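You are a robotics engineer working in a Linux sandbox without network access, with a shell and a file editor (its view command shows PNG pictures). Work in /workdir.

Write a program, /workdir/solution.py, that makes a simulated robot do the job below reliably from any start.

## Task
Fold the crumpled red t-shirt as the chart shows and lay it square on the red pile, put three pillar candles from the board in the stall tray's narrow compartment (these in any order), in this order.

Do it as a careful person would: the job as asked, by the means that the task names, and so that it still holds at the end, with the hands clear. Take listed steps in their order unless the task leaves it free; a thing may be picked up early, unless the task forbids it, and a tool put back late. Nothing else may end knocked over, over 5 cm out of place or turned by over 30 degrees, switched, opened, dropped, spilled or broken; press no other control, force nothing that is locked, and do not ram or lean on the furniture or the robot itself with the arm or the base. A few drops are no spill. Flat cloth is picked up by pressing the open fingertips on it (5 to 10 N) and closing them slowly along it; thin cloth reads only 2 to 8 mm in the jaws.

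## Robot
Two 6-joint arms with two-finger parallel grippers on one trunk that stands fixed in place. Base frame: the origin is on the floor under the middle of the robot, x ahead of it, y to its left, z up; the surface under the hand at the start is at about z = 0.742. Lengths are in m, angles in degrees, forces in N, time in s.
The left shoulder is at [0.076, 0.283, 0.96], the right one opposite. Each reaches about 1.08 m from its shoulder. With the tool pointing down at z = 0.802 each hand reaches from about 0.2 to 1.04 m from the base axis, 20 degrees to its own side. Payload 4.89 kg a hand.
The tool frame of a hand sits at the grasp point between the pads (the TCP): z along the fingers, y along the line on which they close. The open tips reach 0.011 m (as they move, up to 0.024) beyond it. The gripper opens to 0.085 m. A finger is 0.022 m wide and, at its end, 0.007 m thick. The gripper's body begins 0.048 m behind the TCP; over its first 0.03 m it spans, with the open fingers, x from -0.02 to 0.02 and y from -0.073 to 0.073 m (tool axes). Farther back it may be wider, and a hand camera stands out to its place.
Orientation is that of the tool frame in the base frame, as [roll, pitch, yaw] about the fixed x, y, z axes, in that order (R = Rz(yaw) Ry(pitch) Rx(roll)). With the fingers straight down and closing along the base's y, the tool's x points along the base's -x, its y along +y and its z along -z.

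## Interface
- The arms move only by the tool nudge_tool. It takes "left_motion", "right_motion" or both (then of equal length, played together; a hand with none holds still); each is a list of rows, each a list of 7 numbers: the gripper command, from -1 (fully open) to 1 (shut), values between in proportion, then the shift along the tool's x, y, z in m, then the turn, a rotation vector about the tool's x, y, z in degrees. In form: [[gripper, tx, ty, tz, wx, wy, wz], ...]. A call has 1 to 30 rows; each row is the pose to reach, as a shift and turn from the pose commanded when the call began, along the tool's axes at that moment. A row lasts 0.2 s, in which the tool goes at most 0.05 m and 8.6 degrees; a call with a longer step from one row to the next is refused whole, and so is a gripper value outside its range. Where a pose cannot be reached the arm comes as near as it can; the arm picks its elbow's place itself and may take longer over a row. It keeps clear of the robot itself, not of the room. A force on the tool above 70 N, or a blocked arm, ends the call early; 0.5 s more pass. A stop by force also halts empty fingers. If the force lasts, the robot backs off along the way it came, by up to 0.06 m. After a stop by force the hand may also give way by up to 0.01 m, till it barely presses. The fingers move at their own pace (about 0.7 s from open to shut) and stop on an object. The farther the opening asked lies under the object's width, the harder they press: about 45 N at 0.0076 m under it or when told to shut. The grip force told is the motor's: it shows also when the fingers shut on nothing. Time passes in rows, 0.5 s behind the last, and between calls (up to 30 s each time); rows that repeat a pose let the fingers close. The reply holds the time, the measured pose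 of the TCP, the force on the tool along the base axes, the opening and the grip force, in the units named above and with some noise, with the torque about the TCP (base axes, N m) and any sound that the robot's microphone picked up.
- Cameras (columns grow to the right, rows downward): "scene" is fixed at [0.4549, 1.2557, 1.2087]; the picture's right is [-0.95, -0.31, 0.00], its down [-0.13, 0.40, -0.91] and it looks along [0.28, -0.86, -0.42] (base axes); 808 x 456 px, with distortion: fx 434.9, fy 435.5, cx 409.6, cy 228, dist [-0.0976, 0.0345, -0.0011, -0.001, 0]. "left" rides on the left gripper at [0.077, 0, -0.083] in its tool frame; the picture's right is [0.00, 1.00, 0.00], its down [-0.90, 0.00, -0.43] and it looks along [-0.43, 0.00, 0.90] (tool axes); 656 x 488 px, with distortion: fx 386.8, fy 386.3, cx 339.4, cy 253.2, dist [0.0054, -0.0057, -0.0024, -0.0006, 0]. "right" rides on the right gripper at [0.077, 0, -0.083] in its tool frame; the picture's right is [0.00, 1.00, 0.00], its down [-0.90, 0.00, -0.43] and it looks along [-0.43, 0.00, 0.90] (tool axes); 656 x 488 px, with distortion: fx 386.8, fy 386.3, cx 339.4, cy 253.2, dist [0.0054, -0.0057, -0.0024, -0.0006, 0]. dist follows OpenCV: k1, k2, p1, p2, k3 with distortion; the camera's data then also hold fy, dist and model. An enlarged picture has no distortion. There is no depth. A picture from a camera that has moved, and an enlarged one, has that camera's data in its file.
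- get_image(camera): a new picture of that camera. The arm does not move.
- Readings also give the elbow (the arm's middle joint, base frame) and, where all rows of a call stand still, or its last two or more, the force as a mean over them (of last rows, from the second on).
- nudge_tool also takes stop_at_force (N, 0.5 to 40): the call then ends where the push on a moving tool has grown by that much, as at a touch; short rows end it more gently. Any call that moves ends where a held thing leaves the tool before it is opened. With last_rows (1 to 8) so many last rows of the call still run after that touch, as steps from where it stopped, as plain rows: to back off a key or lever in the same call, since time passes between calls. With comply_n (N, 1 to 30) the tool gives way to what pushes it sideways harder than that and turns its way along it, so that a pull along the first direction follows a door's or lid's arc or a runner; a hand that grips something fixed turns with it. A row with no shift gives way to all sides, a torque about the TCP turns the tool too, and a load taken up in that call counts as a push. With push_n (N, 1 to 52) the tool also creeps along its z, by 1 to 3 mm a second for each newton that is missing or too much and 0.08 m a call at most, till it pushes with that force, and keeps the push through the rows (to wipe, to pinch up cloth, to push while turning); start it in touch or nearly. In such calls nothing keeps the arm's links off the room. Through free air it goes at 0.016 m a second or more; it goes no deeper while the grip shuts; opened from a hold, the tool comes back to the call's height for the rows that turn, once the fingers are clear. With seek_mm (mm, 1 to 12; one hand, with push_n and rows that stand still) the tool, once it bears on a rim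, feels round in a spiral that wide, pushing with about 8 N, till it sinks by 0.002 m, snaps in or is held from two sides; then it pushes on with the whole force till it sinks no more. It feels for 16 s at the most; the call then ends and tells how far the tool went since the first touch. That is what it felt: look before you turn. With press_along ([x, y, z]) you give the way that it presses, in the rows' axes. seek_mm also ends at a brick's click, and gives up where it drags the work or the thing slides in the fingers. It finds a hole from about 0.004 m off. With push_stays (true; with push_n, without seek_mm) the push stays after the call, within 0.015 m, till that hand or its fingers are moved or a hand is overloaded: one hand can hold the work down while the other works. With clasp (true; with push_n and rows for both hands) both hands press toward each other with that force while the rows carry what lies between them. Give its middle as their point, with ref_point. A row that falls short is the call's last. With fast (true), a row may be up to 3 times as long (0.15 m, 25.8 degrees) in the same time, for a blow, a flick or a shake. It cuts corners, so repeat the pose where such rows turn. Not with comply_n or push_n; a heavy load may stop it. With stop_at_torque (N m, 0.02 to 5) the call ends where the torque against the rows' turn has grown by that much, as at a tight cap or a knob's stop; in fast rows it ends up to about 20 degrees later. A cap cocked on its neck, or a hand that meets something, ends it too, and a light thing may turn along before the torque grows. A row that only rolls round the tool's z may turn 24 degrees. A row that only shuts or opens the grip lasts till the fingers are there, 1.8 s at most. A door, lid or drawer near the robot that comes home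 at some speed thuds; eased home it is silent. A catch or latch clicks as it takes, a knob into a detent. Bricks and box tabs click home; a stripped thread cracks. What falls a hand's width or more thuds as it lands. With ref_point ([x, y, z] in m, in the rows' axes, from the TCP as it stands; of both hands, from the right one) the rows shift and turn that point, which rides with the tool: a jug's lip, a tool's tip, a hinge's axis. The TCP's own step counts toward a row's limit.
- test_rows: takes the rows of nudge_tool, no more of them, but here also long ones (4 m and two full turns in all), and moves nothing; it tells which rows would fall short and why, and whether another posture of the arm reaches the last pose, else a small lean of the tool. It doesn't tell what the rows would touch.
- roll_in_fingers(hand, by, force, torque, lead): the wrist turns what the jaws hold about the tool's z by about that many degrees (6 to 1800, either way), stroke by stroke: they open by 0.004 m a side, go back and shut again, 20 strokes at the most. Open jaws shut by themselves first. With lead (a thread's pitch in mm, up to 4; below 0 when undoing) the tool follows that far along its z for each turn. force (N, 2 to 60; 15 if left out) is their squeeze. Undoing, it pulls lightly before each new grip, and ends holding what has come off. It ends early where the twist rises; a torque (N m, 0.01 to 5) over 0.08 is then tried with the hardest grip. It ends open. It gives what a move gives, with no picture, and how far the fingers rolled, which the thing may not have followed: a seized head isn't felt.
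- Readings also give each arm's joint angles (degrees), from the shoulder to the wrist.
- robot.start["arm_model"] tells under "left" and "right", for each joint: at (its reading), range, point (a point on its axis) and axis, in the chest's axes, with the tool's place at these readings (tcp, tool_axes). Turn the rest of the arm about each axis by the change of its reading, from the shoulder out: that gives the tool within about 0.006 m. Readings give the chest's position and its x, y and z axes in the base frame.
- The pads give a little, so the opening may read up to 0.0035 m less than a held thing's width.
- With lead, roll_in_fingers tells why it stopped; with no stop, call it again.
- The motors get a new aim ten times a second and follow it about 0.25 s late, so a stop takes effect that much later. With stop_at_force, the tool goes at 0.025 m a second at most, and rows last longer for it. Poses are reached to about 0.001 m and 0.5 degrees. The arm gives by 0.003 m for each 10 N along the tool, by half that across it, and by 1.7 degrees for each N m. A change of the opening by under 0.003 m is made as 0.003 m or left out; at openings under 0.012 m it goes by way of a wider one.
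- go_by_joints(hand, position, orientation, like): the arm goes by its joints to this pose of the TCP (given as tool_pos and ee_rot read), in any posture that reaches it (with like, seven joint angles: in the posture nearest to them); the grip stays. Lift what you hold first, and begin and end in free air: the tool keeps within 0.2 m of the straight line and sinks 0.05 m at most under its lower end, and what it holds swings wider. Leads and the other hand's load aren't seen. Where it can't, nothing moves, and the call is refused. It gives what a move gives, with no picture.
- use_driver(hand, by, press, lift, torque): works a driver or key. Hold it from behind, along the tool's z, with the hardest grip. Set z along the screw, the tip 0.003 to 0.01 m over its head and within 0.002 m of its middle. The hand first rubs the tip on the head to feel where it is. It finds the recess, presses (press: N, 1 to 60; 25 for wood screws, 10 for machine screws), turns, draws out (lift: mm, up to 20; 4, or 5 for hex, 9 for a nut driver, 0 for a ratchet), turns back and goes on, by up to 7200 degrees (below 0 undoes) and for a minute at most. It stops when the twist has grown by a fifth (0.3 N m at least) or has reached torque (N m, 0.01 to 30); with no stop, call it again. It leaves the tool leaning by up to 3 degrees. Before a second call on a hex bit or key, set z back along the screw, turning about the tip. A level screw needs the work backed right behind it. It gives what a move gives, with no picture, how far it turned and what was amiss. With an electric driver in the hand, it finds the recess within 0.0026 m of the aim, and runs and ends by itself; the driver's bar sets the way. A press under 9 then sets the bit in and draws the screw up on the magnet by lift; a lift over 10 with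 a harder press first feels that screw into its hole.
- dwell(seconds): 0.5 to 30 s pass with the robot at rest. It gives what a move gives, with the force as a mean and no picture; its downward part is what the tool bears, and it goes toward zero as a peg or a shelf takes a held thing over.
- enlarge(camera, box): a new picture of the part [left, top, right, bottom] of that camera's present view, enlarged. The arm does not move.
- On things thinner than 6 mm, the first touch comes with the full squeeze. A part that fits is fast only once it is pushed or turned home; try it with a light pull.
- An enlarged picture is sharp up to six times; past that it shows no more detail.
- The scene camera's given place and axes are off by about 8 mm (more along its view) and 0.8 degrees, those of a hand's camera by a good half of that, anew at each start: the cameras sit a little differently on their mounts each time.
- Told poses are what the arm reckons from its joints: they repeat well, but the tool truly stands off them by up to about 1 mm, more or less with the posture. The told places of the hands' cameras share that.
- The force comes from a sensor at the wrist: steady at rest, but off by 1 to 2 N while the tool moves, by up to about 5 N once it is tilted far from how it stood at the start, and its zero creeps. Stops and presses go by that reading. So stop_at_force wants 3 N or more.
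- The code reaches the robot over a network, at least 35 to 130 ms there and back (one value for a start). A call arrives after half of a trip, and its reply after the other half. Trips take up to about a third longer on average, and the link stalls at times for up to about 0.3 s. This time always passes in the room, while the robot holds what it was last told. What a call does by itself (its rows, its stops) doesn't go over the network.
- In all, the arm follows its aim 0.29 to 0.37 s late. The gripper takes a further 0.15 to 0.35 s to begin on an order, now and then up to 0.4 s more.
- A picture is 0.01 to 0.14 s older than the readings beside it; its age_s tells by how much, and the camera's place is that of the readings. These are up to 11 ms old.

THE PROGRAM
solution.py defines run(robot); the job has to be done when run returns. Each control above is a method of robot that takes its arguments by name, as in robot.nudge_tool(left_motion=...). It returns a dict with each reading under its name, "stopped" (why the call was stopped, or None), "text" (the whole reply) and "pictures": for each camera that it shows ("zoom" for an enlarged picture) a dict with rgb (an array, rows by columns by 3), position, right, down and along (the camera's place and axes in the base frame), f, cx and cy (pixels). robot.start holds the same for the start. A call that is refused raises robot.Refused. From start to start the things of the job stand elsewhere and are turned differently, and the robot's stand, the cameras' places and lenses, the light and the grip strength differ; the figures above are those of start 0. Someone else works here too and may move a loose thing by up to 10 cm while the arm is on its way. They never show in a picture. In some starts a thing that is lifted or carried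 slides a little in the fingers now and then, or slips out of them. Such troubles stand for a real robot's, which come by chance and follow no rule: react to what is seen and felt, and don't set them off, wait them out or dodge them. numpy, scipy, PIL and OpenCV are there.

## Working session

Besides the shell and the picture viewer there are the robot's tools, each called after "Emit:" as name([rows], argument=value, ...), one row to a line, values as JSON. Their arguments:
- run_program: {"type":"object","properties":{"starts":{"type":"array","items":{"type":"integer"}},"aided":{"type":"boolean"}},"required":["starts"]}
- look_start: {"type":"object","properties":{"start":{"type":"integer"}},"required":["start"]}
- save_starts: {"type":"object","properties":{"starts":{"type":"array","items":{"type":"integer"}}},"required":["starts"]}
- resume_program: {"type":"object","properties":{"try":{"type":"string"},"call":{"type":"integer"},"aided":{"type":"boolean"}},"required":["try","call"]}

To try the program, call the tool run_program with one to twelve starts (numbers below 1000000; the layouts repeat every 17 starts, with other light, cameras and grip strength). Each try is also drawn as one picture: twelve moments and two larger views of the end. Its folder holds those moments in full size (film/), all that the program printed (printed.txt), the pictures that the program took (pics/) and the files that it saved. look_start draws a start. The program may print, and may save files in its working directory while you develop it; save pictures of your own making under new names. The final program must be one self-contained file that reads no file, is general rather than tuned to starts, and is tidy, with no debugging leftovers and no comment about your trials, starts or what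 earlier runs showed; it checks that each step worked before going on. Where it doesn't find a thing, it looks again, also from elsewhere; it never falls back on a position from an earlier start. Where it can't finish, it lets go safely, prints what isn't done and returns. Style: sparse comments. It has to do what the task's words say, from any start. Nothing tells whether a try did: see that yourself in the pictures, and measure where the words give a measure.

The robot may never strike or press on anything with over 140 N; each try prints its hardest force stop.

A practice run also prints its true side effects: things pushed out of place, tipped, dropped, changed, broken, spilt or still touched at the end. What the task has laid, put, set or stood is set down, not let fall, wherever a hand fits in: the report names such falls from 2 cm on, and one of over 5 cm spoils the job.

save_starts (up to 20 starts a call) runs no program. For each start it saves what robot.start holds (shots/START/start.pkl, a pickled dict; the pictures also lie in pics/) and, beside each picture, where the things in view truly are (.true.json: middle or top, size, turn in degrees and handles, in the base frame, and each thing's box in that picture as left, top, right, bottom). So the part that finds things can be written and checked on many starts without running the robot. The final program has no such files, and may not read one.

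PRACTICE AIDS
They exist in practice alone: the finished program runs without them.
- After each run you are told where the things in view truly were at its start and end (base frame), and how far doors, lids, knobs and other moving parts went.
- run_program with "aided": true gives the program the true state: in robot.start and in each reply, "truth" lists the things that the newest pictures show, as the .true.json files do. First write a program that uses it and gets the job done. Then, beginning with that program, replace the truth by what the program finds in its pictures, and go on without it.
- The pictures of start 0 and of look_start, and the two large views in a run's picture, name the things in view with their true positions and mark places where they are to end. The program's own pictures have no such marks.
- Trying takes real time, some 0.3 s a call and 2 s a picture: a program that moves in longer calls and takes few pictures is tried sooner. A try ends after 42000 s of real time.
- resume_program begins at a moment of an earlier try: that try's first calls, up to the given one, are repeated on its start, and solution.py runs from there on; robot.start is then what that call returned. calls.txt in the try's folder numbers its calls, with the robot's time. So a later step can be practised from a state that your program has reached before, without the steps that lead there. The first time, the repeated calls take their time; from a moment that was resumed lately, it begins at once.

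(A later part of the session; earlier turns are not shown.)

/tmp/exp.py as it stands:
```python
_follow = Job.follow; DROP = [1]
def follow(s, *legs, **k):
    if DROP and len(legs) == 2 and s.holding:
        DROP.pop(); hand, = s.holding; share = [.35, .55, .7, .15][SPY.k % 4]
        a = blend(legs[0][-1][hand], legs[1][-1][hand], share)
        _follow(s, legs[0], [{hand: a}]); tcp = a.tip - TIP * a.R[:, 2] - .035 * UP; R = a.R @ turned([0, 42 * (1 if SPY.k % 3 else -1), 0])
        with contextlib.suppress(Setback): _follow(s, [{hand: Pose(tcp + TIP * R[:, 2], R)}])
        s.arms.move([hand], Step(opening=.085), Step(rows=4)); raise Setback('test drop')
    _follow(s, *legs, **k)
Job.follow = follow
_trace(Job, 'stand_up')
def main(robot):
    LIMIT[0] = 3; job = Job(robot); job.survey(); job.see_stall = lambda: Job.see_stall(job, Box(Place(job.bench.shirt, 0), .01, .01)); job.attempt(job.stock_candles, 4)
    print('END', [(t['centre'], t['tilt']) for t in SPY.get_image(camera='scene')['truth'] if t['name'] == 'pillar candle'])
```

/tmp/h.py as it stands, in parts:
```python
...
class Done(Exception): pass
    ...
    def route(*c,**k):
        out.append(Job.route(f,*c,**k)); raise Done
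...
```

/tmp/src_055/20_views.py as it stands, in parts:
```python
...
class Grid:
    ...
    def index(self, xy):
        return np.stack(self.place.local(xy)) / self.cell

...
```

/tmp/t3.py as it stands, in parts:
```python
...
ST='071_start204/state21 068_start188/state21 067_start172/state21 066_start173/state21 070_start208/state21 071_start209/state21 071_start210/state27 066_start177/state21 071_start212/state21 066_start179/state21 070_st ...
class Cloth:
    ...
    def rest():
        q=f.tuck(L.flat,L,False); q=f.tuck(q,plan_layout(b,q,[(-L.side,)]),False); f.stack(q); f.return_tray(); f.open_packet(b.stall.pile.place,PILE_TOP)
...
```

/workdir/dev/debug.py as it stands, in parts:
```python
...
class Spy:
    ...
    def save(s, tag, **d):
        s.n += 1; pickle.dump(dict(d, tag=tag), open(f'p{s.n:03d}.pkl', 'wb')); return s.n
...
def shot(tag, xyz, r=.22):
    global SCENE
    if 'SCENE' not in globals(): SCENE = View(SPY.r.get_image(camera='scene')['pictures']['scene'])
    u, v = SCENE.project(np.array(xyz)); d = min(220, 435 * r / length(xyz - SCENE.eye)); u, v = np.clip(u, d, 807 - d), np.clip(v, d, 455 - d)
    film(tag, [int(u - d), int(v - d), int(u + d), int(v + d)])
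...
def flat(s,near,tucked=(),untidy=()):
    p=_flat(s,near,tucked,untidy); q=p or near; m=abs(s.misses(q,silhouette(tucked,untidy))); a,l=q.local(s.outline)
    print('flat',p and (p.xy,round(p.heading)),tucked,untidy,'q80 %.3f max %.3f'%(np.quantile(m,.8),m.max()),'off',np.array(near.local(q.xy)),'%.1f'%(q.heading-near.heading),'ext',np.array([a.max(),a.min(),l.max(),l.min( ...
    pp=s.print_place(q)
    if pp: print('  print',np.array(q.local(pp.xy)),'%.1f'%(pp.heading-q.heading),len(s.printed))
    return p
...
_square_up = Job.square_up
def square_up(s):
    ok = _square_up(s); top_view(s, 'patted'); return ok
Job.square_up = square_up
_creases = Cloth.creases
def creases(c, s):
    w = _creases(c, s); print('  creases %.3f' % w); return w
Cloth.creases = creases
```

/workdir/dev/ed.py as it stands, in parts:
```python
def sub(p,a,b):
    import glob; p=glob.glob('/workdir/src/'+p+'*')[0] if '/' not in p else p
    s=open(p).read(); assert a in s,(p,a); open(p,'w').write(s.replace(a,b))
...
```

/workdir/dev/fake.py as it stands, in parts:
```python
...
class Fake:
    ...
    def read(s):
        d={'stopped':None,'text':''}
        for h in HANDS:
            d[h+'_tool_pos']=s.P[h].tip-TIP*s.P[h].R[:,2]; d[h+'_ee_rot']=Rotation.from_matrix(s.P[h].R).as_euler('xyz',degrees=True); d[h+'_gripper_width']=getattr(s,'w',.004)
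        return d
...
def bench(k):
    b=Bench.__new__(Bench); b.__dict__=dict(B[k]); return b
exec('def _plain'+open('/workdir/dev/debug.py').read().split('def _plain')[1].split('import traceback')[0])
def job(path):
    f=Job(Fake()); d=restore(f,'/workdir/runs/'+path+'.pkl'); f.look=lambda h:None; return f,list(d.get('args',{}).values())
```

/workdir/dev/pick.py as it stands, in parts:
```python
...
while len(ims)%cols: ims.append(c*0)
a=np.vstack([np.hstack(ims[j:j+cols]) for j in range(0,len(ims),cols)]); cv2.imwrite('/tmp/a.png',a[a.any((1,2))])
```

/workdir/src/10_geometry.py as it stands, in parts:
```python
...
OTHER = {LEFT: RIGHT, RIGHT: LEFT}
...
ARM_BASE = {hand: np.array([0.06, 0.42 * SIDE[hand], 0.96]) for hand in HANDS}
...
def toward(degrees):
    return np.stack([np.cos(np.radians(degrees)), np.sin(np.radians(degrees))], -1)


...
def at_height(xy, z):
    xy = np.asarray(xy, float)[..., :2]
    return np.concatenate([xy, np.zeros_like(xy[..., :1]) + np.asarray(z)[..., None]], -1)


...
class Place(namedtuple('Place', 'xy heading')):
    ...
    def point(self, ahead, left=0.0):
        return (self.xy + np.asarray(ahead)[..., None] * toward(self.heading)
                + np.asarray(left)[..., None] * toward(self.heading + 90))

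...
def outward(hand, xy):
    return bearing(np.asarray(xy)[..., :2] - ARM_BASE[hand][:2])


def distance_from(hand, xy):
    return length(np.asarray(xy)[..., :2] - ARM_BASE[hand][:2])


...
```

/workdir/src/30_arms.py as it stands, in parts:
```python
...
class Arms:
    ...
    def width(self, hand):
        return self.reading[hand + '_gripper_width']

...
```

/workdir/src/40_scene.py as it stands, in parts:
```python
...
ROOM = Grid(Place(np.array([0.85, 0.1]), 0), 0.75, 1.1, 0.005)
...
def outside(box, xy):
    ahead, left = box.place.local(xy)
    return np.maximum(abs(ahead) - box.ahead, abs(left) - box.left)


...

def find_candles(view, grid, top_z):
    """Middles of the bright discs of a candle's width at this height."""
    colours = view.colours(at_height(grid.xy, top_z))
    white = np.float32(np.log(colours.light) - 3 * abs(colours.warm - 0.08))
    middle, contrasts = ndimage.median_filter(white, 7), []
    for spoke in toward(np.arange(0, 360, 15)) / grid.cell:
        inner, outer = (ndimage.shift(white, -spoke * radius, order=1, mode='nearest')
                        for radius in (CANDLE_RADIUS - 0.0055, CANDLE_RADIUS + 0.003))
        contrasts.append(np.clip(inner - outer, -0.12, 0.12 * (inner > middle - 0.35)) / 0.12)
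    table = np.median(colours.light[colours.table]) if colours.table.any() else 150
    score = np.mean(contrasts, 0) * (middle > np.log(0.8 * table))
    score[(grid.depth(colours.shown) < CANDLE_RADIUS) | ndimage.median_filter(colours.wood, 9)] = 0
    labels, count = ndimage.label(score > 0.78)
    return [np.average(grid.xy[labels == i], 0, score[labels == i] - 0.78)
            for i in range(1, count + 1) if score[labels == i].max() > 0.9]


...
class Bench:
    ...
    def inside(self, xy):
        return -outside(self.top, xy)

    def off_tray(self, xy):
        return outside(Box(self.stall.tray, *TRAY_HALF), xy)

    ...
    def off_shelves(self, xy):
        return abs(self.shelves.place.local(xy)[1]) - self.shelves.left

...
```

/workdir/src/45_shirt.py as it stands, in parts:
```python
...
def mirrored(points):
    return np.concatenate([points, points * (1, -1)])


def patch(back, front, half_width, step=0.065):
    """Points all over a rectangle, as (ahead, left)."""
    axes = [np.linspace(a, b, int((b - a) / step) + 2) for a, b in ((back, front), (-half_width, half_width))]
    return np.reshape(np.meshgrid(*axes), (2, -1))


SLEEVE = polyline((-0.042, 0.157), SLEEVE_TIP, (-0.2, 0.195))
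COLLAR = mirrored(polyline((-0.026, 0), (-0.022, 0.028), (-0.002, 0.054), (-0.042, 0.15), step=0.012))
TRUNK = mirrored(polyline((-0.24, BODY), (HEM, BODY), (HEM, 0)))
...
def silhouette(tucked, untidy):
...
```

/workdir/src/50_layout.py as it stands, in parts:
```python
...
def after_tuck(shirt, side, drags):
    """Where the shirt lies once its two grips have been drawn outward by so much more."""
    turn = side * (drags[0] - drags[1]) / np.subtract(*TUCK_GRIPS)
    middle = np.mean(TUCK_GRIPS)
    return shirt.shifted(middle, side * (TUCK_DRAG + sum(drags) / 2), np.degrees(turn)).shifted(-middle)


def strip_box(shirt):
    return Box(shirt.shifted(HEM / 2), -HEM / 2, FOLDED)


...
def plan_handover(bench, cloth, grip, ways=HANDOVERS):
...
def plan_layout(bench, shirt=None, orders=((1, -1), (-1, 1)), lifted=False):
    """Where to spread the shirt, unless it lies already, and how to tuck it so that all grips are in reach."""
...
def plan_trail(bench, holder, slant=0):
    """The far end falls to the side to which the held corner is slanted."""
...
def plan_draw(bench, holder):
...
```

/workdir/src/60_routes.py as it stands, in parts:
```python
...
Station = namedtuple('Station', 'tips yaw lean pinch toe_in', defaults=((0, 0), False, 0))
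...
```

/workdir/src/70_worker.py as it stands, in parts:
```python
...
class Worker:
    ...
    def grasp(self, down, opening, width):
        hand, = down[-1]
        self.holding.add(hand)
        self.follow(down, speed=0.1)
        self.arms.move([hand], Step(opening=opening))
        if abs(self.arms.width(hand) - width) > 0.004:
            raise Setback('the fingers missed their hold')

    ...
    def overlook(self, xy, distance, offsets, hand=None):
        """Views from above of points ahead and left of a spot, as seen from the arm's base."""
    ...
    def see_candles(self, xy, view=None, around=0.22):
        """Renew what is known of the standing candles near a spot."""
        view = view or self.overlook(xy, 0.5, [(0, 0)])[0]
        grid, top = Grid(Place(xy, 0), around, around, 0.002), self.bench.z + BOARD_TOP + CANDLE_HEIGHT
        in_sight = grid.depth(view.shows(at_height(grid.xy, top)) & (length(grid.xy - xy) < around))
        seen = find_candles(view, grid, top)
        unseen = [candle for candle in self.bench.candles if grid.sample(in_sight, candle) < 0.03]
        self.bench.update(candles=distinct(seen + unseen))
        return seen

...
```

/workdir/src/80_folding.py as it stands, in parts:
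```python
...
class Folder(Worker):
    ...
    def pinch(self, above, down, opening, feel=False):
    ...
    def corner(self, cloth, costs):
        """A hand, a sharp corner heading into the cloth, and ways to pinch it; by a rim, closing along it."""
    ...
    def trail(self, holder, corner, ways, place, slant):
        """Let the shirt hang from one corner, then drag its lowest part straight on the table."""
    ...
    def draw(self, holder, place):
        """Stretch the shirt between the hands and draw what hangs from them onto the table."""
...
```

```bash
cd /workdir && cat dev/ed.py; cat /tmp/t1.py; cat /tmp/t3.py; cat /tmp/batch.py; cat dev/build.sh; cat dev/sum.sh; nproc; grep -h 'grasp' runs/07*/log.txt | grep -o 'slide_tray/grasp.*\|move_candle/grasp.*\|stand_up/grasp.*' | sed -E 's/\].*w=/ /' | awk '$2<0.06' | sort | uniq -c | awk '{printf "%s:%s(%s) ",substr($2,1,5),$3,$1}'
```

```text
def sub(p,a,b):
    import glob; p=glob.glob('/workdir/src/'+p+'*')[0] if '/' not in p else p
    s=open(p).read(); assert a in s,(p,a); open(p,'w').write(s.replace(a,b))
def cut(p,a,b,new):
    import glob; p=glob.glob('/workdir/src/'+p+'*')[0] if '/' not in p else p
    s=open(p).read(); i=s.index(a); j=s.index(b,i) if b else len(s); open(p,'w').write(s[:i]+new+s[j:])
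exec(open('/workdir/dev/fake.py').read())
class C:
    def __init__(s,xy,h): s.outline=np.array([xy]); s.h=h; s.middle=xy
    def corners(s): return toward(np.array([s.h])),np.array([.5])
for k in map(int,sys.argv[1:] or B):
    b=bench(k)
    for h in HANDS:
        D=plan_draw(b,h);c,T=plan_trail(b,h,-32); d=distance_from(h,b.shirt)
        print(k,h,'heap %.2f'%d,'cost %.1f'%c,T.xy.round(2),round(T.heading),'draw',D.xy.round(2),round(D.heading),end=' ')
        f=Folder(Fake()); f.bench=b; f.look=lambda h:None; t0=time.time()
        try:
            xy=b.shirt-.06*toward(outward(h,b.shirt)) if d<1.08 else D.point(-.3)
            f.trail(*f.corner(C(xy,k*47.),{h:0}),T,-32); o=OTHER[h]; print('%.1fs'%(time.time()-t0))
            f.overlook(T.xy,.42,[(-.03,0)],o)
            a,dn=f.route([Station({o:at_height(T.xy,b.z+z)},T.heading,pinch=True) for z in(.06,.012)]); f.pinch(a,dn,.04,True)
            f.draw(h,D)
        except Setback as e:
            import traceback; print('   FAIL',e,[(x.name,x.lineno) for x in traceback.extract_tb(e.__traceback__)])
        b.shirt=B[k]['shirt']
exec(open('/workdir/dev/fake.py').read())
import traceback
ST='071_start204/state21 068_start188/state21 067_start172/state21 066_start173/state21 070_start208/state21 071_start209/state21 071_start210/state27 066_start177/state21 071_start212/state21 066_start179/state21 070_start214/state21 070_start215/state21 071_start216/state21 070_start217/state21 071_start218/state21 071_start219/state21 071_start220/state21'.split()
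class Cloth:
    def __init__(s,v,b,on_pile=0): s.b=b
    def packet(s,h): return Box(Place(s.b.shirt,h),.124,.105),-1
P=lambda p:(p.xy.round(2).tolist(),round(p.heading))
def guard(tag,fn):
    try: return fn()
    except (Setback,AssertionError) as e: print('   FAIL',tag,e,[x.name for x in traceback.extract_tb(e.__traceback__)][2:]); f.holding=set(); f.robot.P=dict(PARK); f.arms.reading=f.robot.read()
if __name__=='__main__' and 't3' in sys.argv[0]:
  for k in map(int,sys.argv[1:] or range(17)):
    f,_=job(ST[k]); b=f.bench; f.robot.w=.006; top=[0]
    fo=f.follow
    def follow(*legs,**kw): top[0]=max(top[0],*(p.tip[2]-b.z for l in legs for p in l[-1].values())); fo(*legs,**kw)
    f.follow=follow
    f.see_stall=lambda beside=None: f.overlook(b.stall.tray.xy,.56,[(0,0)])
    L=plan_layout(b); print(k,'cost %.1f'%L.cost,P(L.flat),L.side,end=' ')
    def lay(): assert f.lay_out(Collar(L.flat,L.flat.point(-.06,[.14,-.14]),mirrored(np.array([SHOULDER]))),L.flat)
    guard('lay',lay)
    for u in (1,-1):
        H=plan_layout(b,None,[(-u,u)],True); top[0]=0; guard('high%d'%-u,lambda:f.tuck(L.flat,H,True)); print('| high',-u,'%.1f'%H.cost,np.round(L.flat.local(H.flat.xy),2),round(H.flat.heading-L.flat.heading),'top %.2f'%top[0],end=' ')
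    print(flush=True)
    def rest():
        q=f.tuck(L.flat,L,False); q=f.tuck(q,plan_layout(b,q,[(-L.side,)]),False); f.stack(q); f.return_tray(); f.open_packet(b.stall.pile.place,PILE_TOP)
    guard('rest',rest)
def main(robot): LIMIT[0]=5; COUNT.update(unfurl=6,tuck=8,stack=2); _run(robot)
#!/bin/sh
cd /workdir; cat src/*.py dev/debug.py /tmp/exp.py > solution.py; python3 -m py_compile solution.py
#!/bin/bash
cd /workdir; for d in $(ls -d runs/$1* | sort -V); do echo "== $d  $(grep -oE 't=[0-9.]+ real=[0-9]+' $d/log.txt | tail -1)"; grep -E "${2:-collar .* Collar|^flat|  print|Error:|NOTE|STEP|Not done|shirt lies}" $d/log.txt | sed -E 's/np.float64//g; s/array//g; s/([0-9]\.[0-9]{3})[0-9]+/\1/g' | cut -c1-${W:-170}; done
2
move_:0.0423(1) move_:0.0463(1) move_:0.0464(1) move_:0.0467(5) move_:0.0471(7) move_:0.0472(1) move_:0.0473(9) move_:0.0475(5) move_:0.0476(3) move_:0.0477(4) move_:0.0479(1) move_:0.048(2) move_:0.0481(4) move_:0.0483(2) move_:0.0484(2) move_:0.0487(1) slide:0.0059(4) slide:0.006(8) slide:0.0061(2) slide:0.0395(1) slide:0.0397(1) slide:0.04(6) slide:0.0403(4) slide:0.0405(1) slide:0.0407(1) stand:0.0463(1) stand:0.0464(4) stand:0.0497(2) stand:0.0504(1) 
```

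```bash
cd /workdir && python3 - <<'E'
exec(open('dev/ed.py').read())
sub('/workdir/dev/debug.py',"""def creases(c, s):
    w = _creases(c, s);""","""def creases(c, *a):
    w = _creases(c, *a);""")
sub('40',"score[labels == i].max() > 0.9]","score[labels == i].max() > sure]")
sub('40',"def find_candles(view, grid, top_z):","def find_candles(view, grid, top_z, sure=0.9):")
sub('70',"seen = find_candles(view, grid, top)","seen = find_candles(view, grid, top, 0.9 if around > 0.1 else 0.82)")
sub('70',"if abs(self.arms.width(hand) - width) > 0.004:","if not -0.004 < self.arms.width(hand) - width < 0.0023:")
E
cat dev/fake.py; (time timeout 550 python3 /tmp/t3.py 0 8 5 6) 2>&1 | tail -20
```

```text
exec(open('/workdir/dev/load.py').read())
class Fake:
    class Refused(Exception): pass
    def __init__(s):
        s.P=dict(PARK); s.t=0; s.start=s.read()
    def read(s):
        d={'stopped':None,'text':''}
        for h in HANDS:
            d[h+'_tool_pos']=s.P[h].tip-TIP*s.P[h].R[:,2]; d[h+'_ee_rot']=Rotation.from_matrix(s.P[h].R).as_euler('xyz',degrees=True); d[h+'_gripper_width']=getattr(s,'w',.004)
        return d
    def nudge_tool(s,**kw):
        path=None
        for h in HANDS:
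            if h+'_motion' in kw:
                rows=np.array(kw[h+'_motion']); p,R=s.P[h]; tcp=p-TIP*R[:,2]
                assert length(np.diff(np.vstack([[0,0,0],rows[:,1:4]]),axis=0)).max()<.05
                path=path or [dict(s.P) for _ in rows]
                for st,r in zip(path,rows):
                    R1=R@turned(r[4:]); st[h]=Pose(tcp+R@r[1:4]+TIP*R1[:,2],R1)
        s.P=path[-1]; s.t+=.2*len(path)+.5
        m=slack(None,path).min()
        if m<-.004: st=path[slack(None,path).argmin()]; print('   SLACK %.3f'%m,[(st[h].tip.round(2),posture(h,st[h]).round(2),arm_shape(h,st[h])[1]) for h in HANDS],sys._getframe(2).f_code.co_name,sys._getframe(3).f_code.co_name)
        return s.read()
_route=best_route
def best_route(*a,**k):
    t0=time.time(); legs=_route(*a,**k)
    if 'V' in os.environ: print('  ',sys._getframe(2).f_code.co_name,'%.1fs'%(time.time()-t0),*[f"{h[0]}: {legs[1][-1][h].tip[:2].round(2)} yaw {bearing(legs[1][-1][h].R[:,1])-90:.0f} leans {[int(np.degrees(np.arccos(min(1,-l[-1][h].R[2,2])))+.5) for l in legs]}" for h in legs[0][0]])
    return legs
B=pickle.load(open('/tmp/benches.pkl','rb'))
def bench(k):
    b=Bench.__new__(Bench); b.__dict__=dict(B[k]); return b
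exec('def _plain'+open('/workdir/dev/debug.py').read().split('def _plain')[1].split('import traceback')[0])
def job(path):
    f=Job(Fake()); d=restore(f,'/workdir/runs/'+path+'.pkl'); f.look=lambda h:None; return f,list(d.get('args',{}).values())
0 cost 33.8 ([0.98, 0.31], -11) -1 | high -1 20.6 [-0.05 -0.48] -16 top 0.41    FAIL high1 the arms found no way ['tuck', 'route', 'best_route', 'best_route']
| high 1 30.4 [0.02 0.03] 21 top 0.00 
   SLACK -0.005 [(array([0.92, 0.36, 0.75]), array([   5.18,    0.75,    0.06,    0.  ,    0.  , -153.66]), np.float64(0.022685385909780167)), (array([0.54, 0.4 , 0.76]), array([  59.69,    0.76,   -0.05,   27.92,  -29.9 , -136.75]), np.float64(0.050215772406913106))] follow follow
   SLACK -0.005 [(array([0.92, 0.36, 0.75]), array([   5.18,    0.75,    0.06,    0.  ,    0.  , -153.66]), np.float64(0.022685385909780167)), (array([0.54, 0.4 , 0.76]), array([  59.69,    0.76,   -0.05,   27.92,  -29.9 , -136.75]), np.float64(0.050215772406913106))] pinch tuck
   SLACK -0.005 [(array([0.92, 0.36, 0.75]), array([   5.18,    0.75,    0.06,    0.  ,    0.  , -153.66]), np.float64(0.022685385909780167)), (array([0.54, 0.4 , 0.76]), array([  59.69,    0.76,   -0.05,   27.92,  -29.9 , -136.75]), np.float64(0.050215772406913106))] pinch tuck
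   SLACK -0.024 [(array([0.92, 0.33, 0.79]), array([   2.68,    0.75,    0.09,    0.  ,    0.  , -156.16]), np.float64(0.01768440049914875)), (array([0.53, 0.37, 0.79]), array([  56.88,    0.68,   -0.05,   41.89,  -22.39, -140.62]), np.float64(0.04875781223318074))] follow follow
8 cost 21.0 ([0.87, 0.36], -12) -1    SLACK -0.012 [(array([0.8 , 0.49, 1.15]), array([15.65,  0.63,  0.45, -0.  , -0.  ,  6.83]), np.float64(0.03379082518955345)), (array([0.41, 0.43, 1.15]), array([  43.71,    0.74,    0.31,   -2.96,   63.99, -131.96]), np.float64(0.00201227432371887))] follow follow
| high -1 18.5 [-0.01  0.02] 20 top 0.41    FAIL high1 the arms found no way ['tuck', 'route', 'best_route', 'best_route']
| high 1 11.8 [-0.01  0.02] 19 top 0.00 
5 cost 4.8 ([0.87, -0.15], -44) -1 | high -1 4.2 [ 0.01 -0.06] -7 top 0.41 | high 1 4.6 [ 0.01 -0.06] -8 top 0.41 
6 cost 4.4 ([0.88, -0.01], -32) -1 | high -1 4.0 [ 0.01 -0.06] 3 top 0.41 | high 1 4.3 [ 0.   -0.01] 2 top 0.41 

real	4m40.274s
user	4m26.614s
sys	0m11.937s
```

```bash
cd /workdir && cat > /tmp/t4.py <<'E'
exec(open('/tmp/t3.py').read().split("if __name__")[0])
class C:
    def __init__(s,xy,h): s.outline=np.array([xy]); s.h=h; s.middle=xy
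    def corners(s): return toward(np.array([s.h])),np.array([.5])
for k in map(int,sys.argv[1:] or range(17)):
    for h in HANDS:
        f,_=job(ST[k]); b=f.bench; f.robot.w=.006
        D=plan_draw(b,h);c,T=plan_trail(b,h,-32); d=distance_from(h,b.shirt)
        print(k,h,'heap %.2f'%d,'cost %.1f'%c,T.xy.round(2),round(T.heading),'draw',D.xy.round(2),round(D.heading),flush=True)
        f.look=lambda h:None
        try:
            xy=b.shirt-.06*toward(outward(h,b.shirt)) if d<1.08 else D.point(-.3)
            f.trail(*f.corner(C(xy,k*47.),{h:0}),T,-32); o=OTHER[h]
            f.overlook(T.xy,.42,[(-.03,0)],o)
            a,dn=f.route([Station({o:at_height(T.xy,b.z+z)},T.heading,pinch=True) for z in(.06,.012)]); f.pinch(a,dn,.04,True)
            f.draw(h,D)
        except Setback as e:
            print('   FAIL',e,[(x.name) for x in traceback.extract_tb(e.__traceback__)])
E
(time timeout 570 python3 /tmp/t4.py) 2>&1 | tail -60
```

```text
0 left heap 0.89 cost 2.8 [0.64 0.39] 44 draw [0.87 0.33] -10
0 right heap 0.88 cost 21.9 [ 0.66 -0.07] -151 draw [0.9  0.27] -41
1 left heap 1.10 cost 0.0 [0.68 0.02] 90 draw [0.83 0.07] 8
1 right heap 0.85 cost 0.0 [0.72 0.02] -90 draw [0.84 0.01] -10
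2 left heap 1.36 cost 0.1 [ 0.69 -0.11] 78 draw [ 0.93 -0.14] 17
2 right heap 0.95 cost 0.1 [ 0.79 -0.12] -101 draw [ 0.88 -0.19] -16
3 left heap 1.00 cost 0.0 [0.56 0.1 ] 90 draw [0.77 0.12] 23
3 right heap 0.76 cost 0.0 [0.61 0.11] -90 draw [0.77 0.06] -9
4 left heap 0.99 cost 0.0 [0.67 0.04] 90 draw [0.77 0.11] 21
4 right heap 0.72 cost 0.0 [0.72 0.04] -90 draw [ 0.85 -0.  ] -28
5 left heap 1.04 cost 0.0 [ 0.68 -0.06] 90 draw [ 0.85 -0.03] 0
5 right heap 0.59 cost 0.0 [ 0.75 -0.06] -90 draw [0.83 0.  ] -28
6 left heap 0.95 cost 0.0 [0.63 0.09] 90 draw [0.86 0.07] -4
6 right heap 0.66 cost 0.0 [0.67 0.09] -87 draw [0.78 0.08] -17
7 left heap 1.10 cost 0.0 [ 0.69 -0.01] 90 draw [0.77 0.05] 23
7 right heap 0.82 cost 0.0 [ 0.72 -0.01] -90 draw [0.78 0.01] -23
8 left heap 0.83 cost 1.2 [0.52 0.39] 59 draw [0.72 0.4 ] -16
8 right heap 0.90 cost 36.1 [0.71 0.23] -47 draw [0.77 0.37] -13
9 left heap 1.38 cost 0.8 [ 0.72 -0.17] 54 draw [ 0.89 -0.17] 11
9 right heap 0.89 cost 0.0 [ 0.76 -0.19] -89 draw [ 0.89 -0.22] -13
10 left heap 1.08 cost 0.0 [0.69 0.01] 90 draw [ 0.85 -0.02] 0
10 right heap 0.68 cost 0.0 [ 0.77 -0.03] -90 draw [ 0.77 -0.  ] -30
11 left heap 1.08 cost 0.0 [0.68 0.02] 90 draw [0.84 0.04] 0
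11 right heap 0.75 cost 0.0 [0.73 0.01] -90 draw [ 0.81 -0.04] -34
12 left heap 1.02 cost 0.0 [0.54 0.05] 90 draw [0.77 0.03] 12
12 right heap 0.67 cost 0.0 [0.64 0.05] -90 draw [0.74 0.08] -43
13 left heap 1.04 cost 0.0 [0.67 0.02] 90 draw [0.77 0.05] 17
13 right heap 0.74 cost 0.0 [0.72 0.02] -90 draw [0.77 0.05] -14
14 left heap 1.24 cost 0.0 [0.65 0.05] 90 draw [ 0.89 -0.03] -1
14 right heap 0.91 cost 0.1 [ 0.82 -0.02] -76 draw [0.8  0.01] -6
15 left heap 1.38 cost 0.9 [ 0.66 -0.11] 79 draw [ 0.91 -0.15] 13
15 right heap 0.96 cost 0.2 [ 0.81 -0.15] -74 draw [ 0.88 -0.19] -19
16 left heap 1.13 cost 0.0 [0.54 0.01] 90 draw [0.77 0.03] 24
16 right heap 0.84 cost 0.0 [0.64 0.06] -90 draw [0.77 0.05] 0

real	2m34.503s
user	2m30.179s
sys	0m3.038s
```

```bash
cd /workdir && cat > /tmp/m.py <<'E'
exec(open('/tmp/t3.py').read().split("if __name__")[0])
ims=[]
for k in map(int,sys.argv[1:]):
    f,_=job(ST[k]); b=f.bench
    h=b.heights-b.z; im=np.full(h.shape+(3,),60,np.uint8); im[b.inside(ROOM.xy)>0]=200
    im[(b.off_shelves(ROOM.xy)<0)&(b.inside(ROOM.xy)>0)]=170
    im[b.room<0]=(120,160,220); im[b.tall_room<0]=(30,30,160); im[b.off_tray(ROOM.xy)<0]=(200,160,90); im[outside(b.stall.pile,ROOM.xy)<0]=(200,60,60)
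    S=2; im=cv2.resize(im,None,fx=S,fy=S,interpolation=0)
    def pts(P,c,r=1):
        for q in ROOM.index(np.reshape(P,(-1,2))).T: cv2.circle(im,(int(q[1]*S),int(q[0]*S)),r,c,-1)
    L=plan_layout(b); print(k,L)
    pts(L.flat.point(*np.concatenate([COLLAR,TRUNK,mirrored(SLEEVE)]).T),(255,0,0),2)
    q=after_tuck(L.flat,L.side,L.drags); L2=plan_layout(b,q,[(-L.side,)]); q2=after_tuck(q,L2.side,L2.drags)
    pts(q.point(*silhouette([L.side],[]).T),(0,150,0),2); pts(q2.point(*silhouette([1,-1],[]).T),(255,0,255),2)
    H=plan_handover(b,strip_box(q2),0); print(L2,H)
    if H.rest: pts(H.rest.point(*patch(-.12,.12,.1,.02)),(0,0,0))
    if H.tray: pts(H.tray.point(*patch(-.18,.18,.12,.03)),(150,90,0))
    for hh in HANDS: pts(ARM_BASE[hh][:2],(0,255,0),6); pts(ARM_BASE[hh][:2]+.93*toward(np.arange(-90,90,2.)),(0,200,0))
    pts(b.shirt,(255,0,0),8)
    ims.append(im[::-1,::-1])
from PIL import Image; Image.fromarray(np.hstack(ims)).save('/tmp/a.png')
E
time python3 /tmp/m.py 0 8
```

```text
0 Layout(cost=np.float64(33.819321146017245), flat=Place(xy=array([0.9764, 0.3065]), heading=np.float64(-11.123468434607503)), side=-1, drags=array([0.0122, 0.0451]))
Layout(cost=np.float64(28.766116120151423), flat=Place(xy=array([0.9683, 0.2704]), heading=np.float64(-6.158794505374123)), side=1, drags=array([0., 0.])) Handover(cost=np.float64(22.36027248803326), tray=Place(xy=array([0.6611, 0.4848]), heading=np.float64(-34.88718978682454)), rest=Place(xy=array([0.8706, 0.2149]), heading=np.float64(-29.181168437585644)))
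8 Layout(cost=np.float64(21.022451178362825), flat=Place(xy=array([0.8735, 0.3636]), heading=np.float64(-11.67325436155515)), side=-1, drags=array([0.0342, 0.0662]))
Layout(cost=np.float64(18.90301589747098), flat=Place(xy=array([0.8607, 0.3059]), heading=np.float64(-6.83686584541322)), side=1, drags=array([0., 0.])) Handover(cost=np.float64(18.430128454293083), tray=Place(xy=array([0.5489, 0.5252]), heading=np.float64(-20.366222152630822)), rest=Place(xy=array([0.5667, 0.2661]), heading=np.float64(-20.366220343285498)))
real	0m43.120s
user	0m42.774s
sys	0m0.125s
```

View /tmp/a.png

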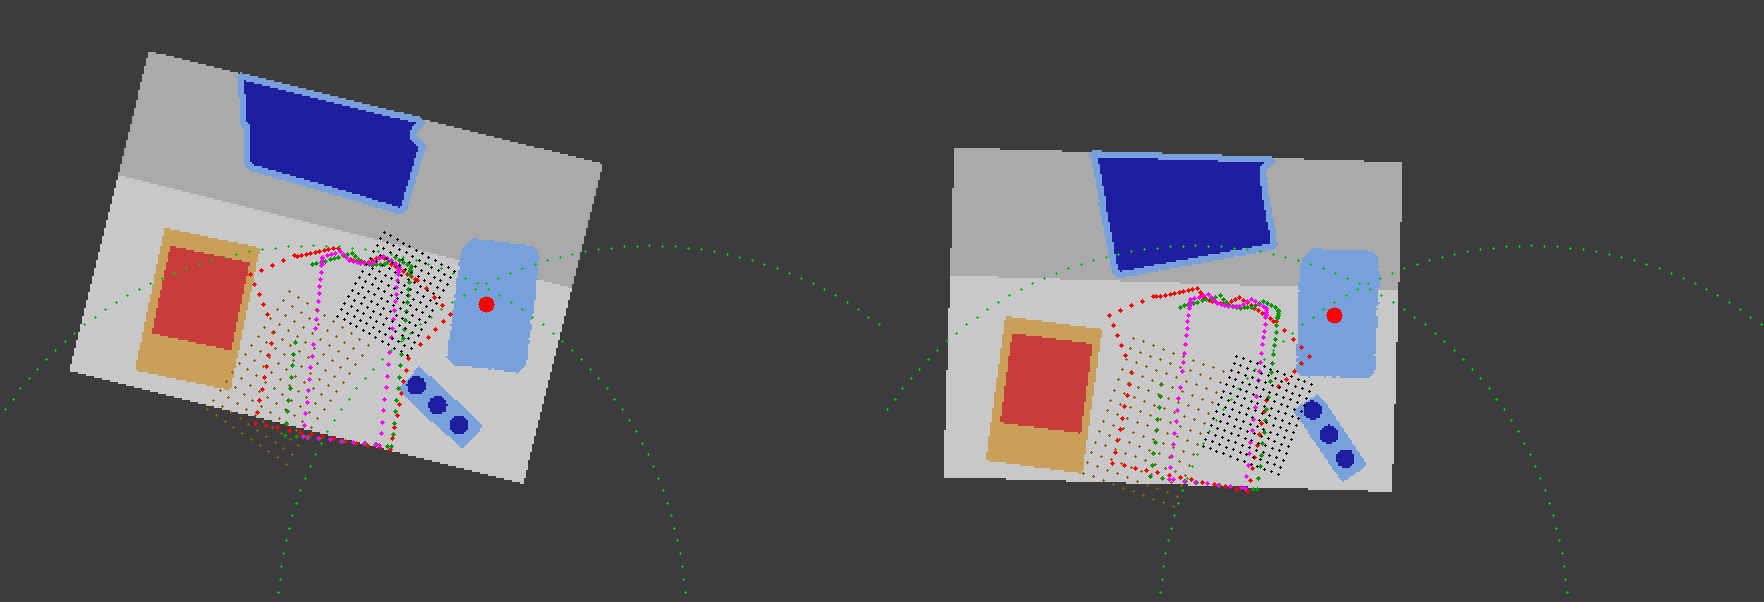

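```bash
cd /workdir && python3 - <<'E'
exec(open('dev/ed.py').read())
sub('/workdir/dev/debug.py',"    ok = _square_up(s); top_view","    shot('prepat',at_height(s.bench.stall.pile.place.xy,s.bench.z+.05),.18); ok = _square_up(s); top_view")
E
cp /tmp/batch.py /tmp/exp.py && dev/build.sh && rm -rf src_bak_073 && cp -r src src_bak_073 && df -h /workdir | tail -1
```

```text
/dev/vda        252G  9.8G   72G  12% /
```

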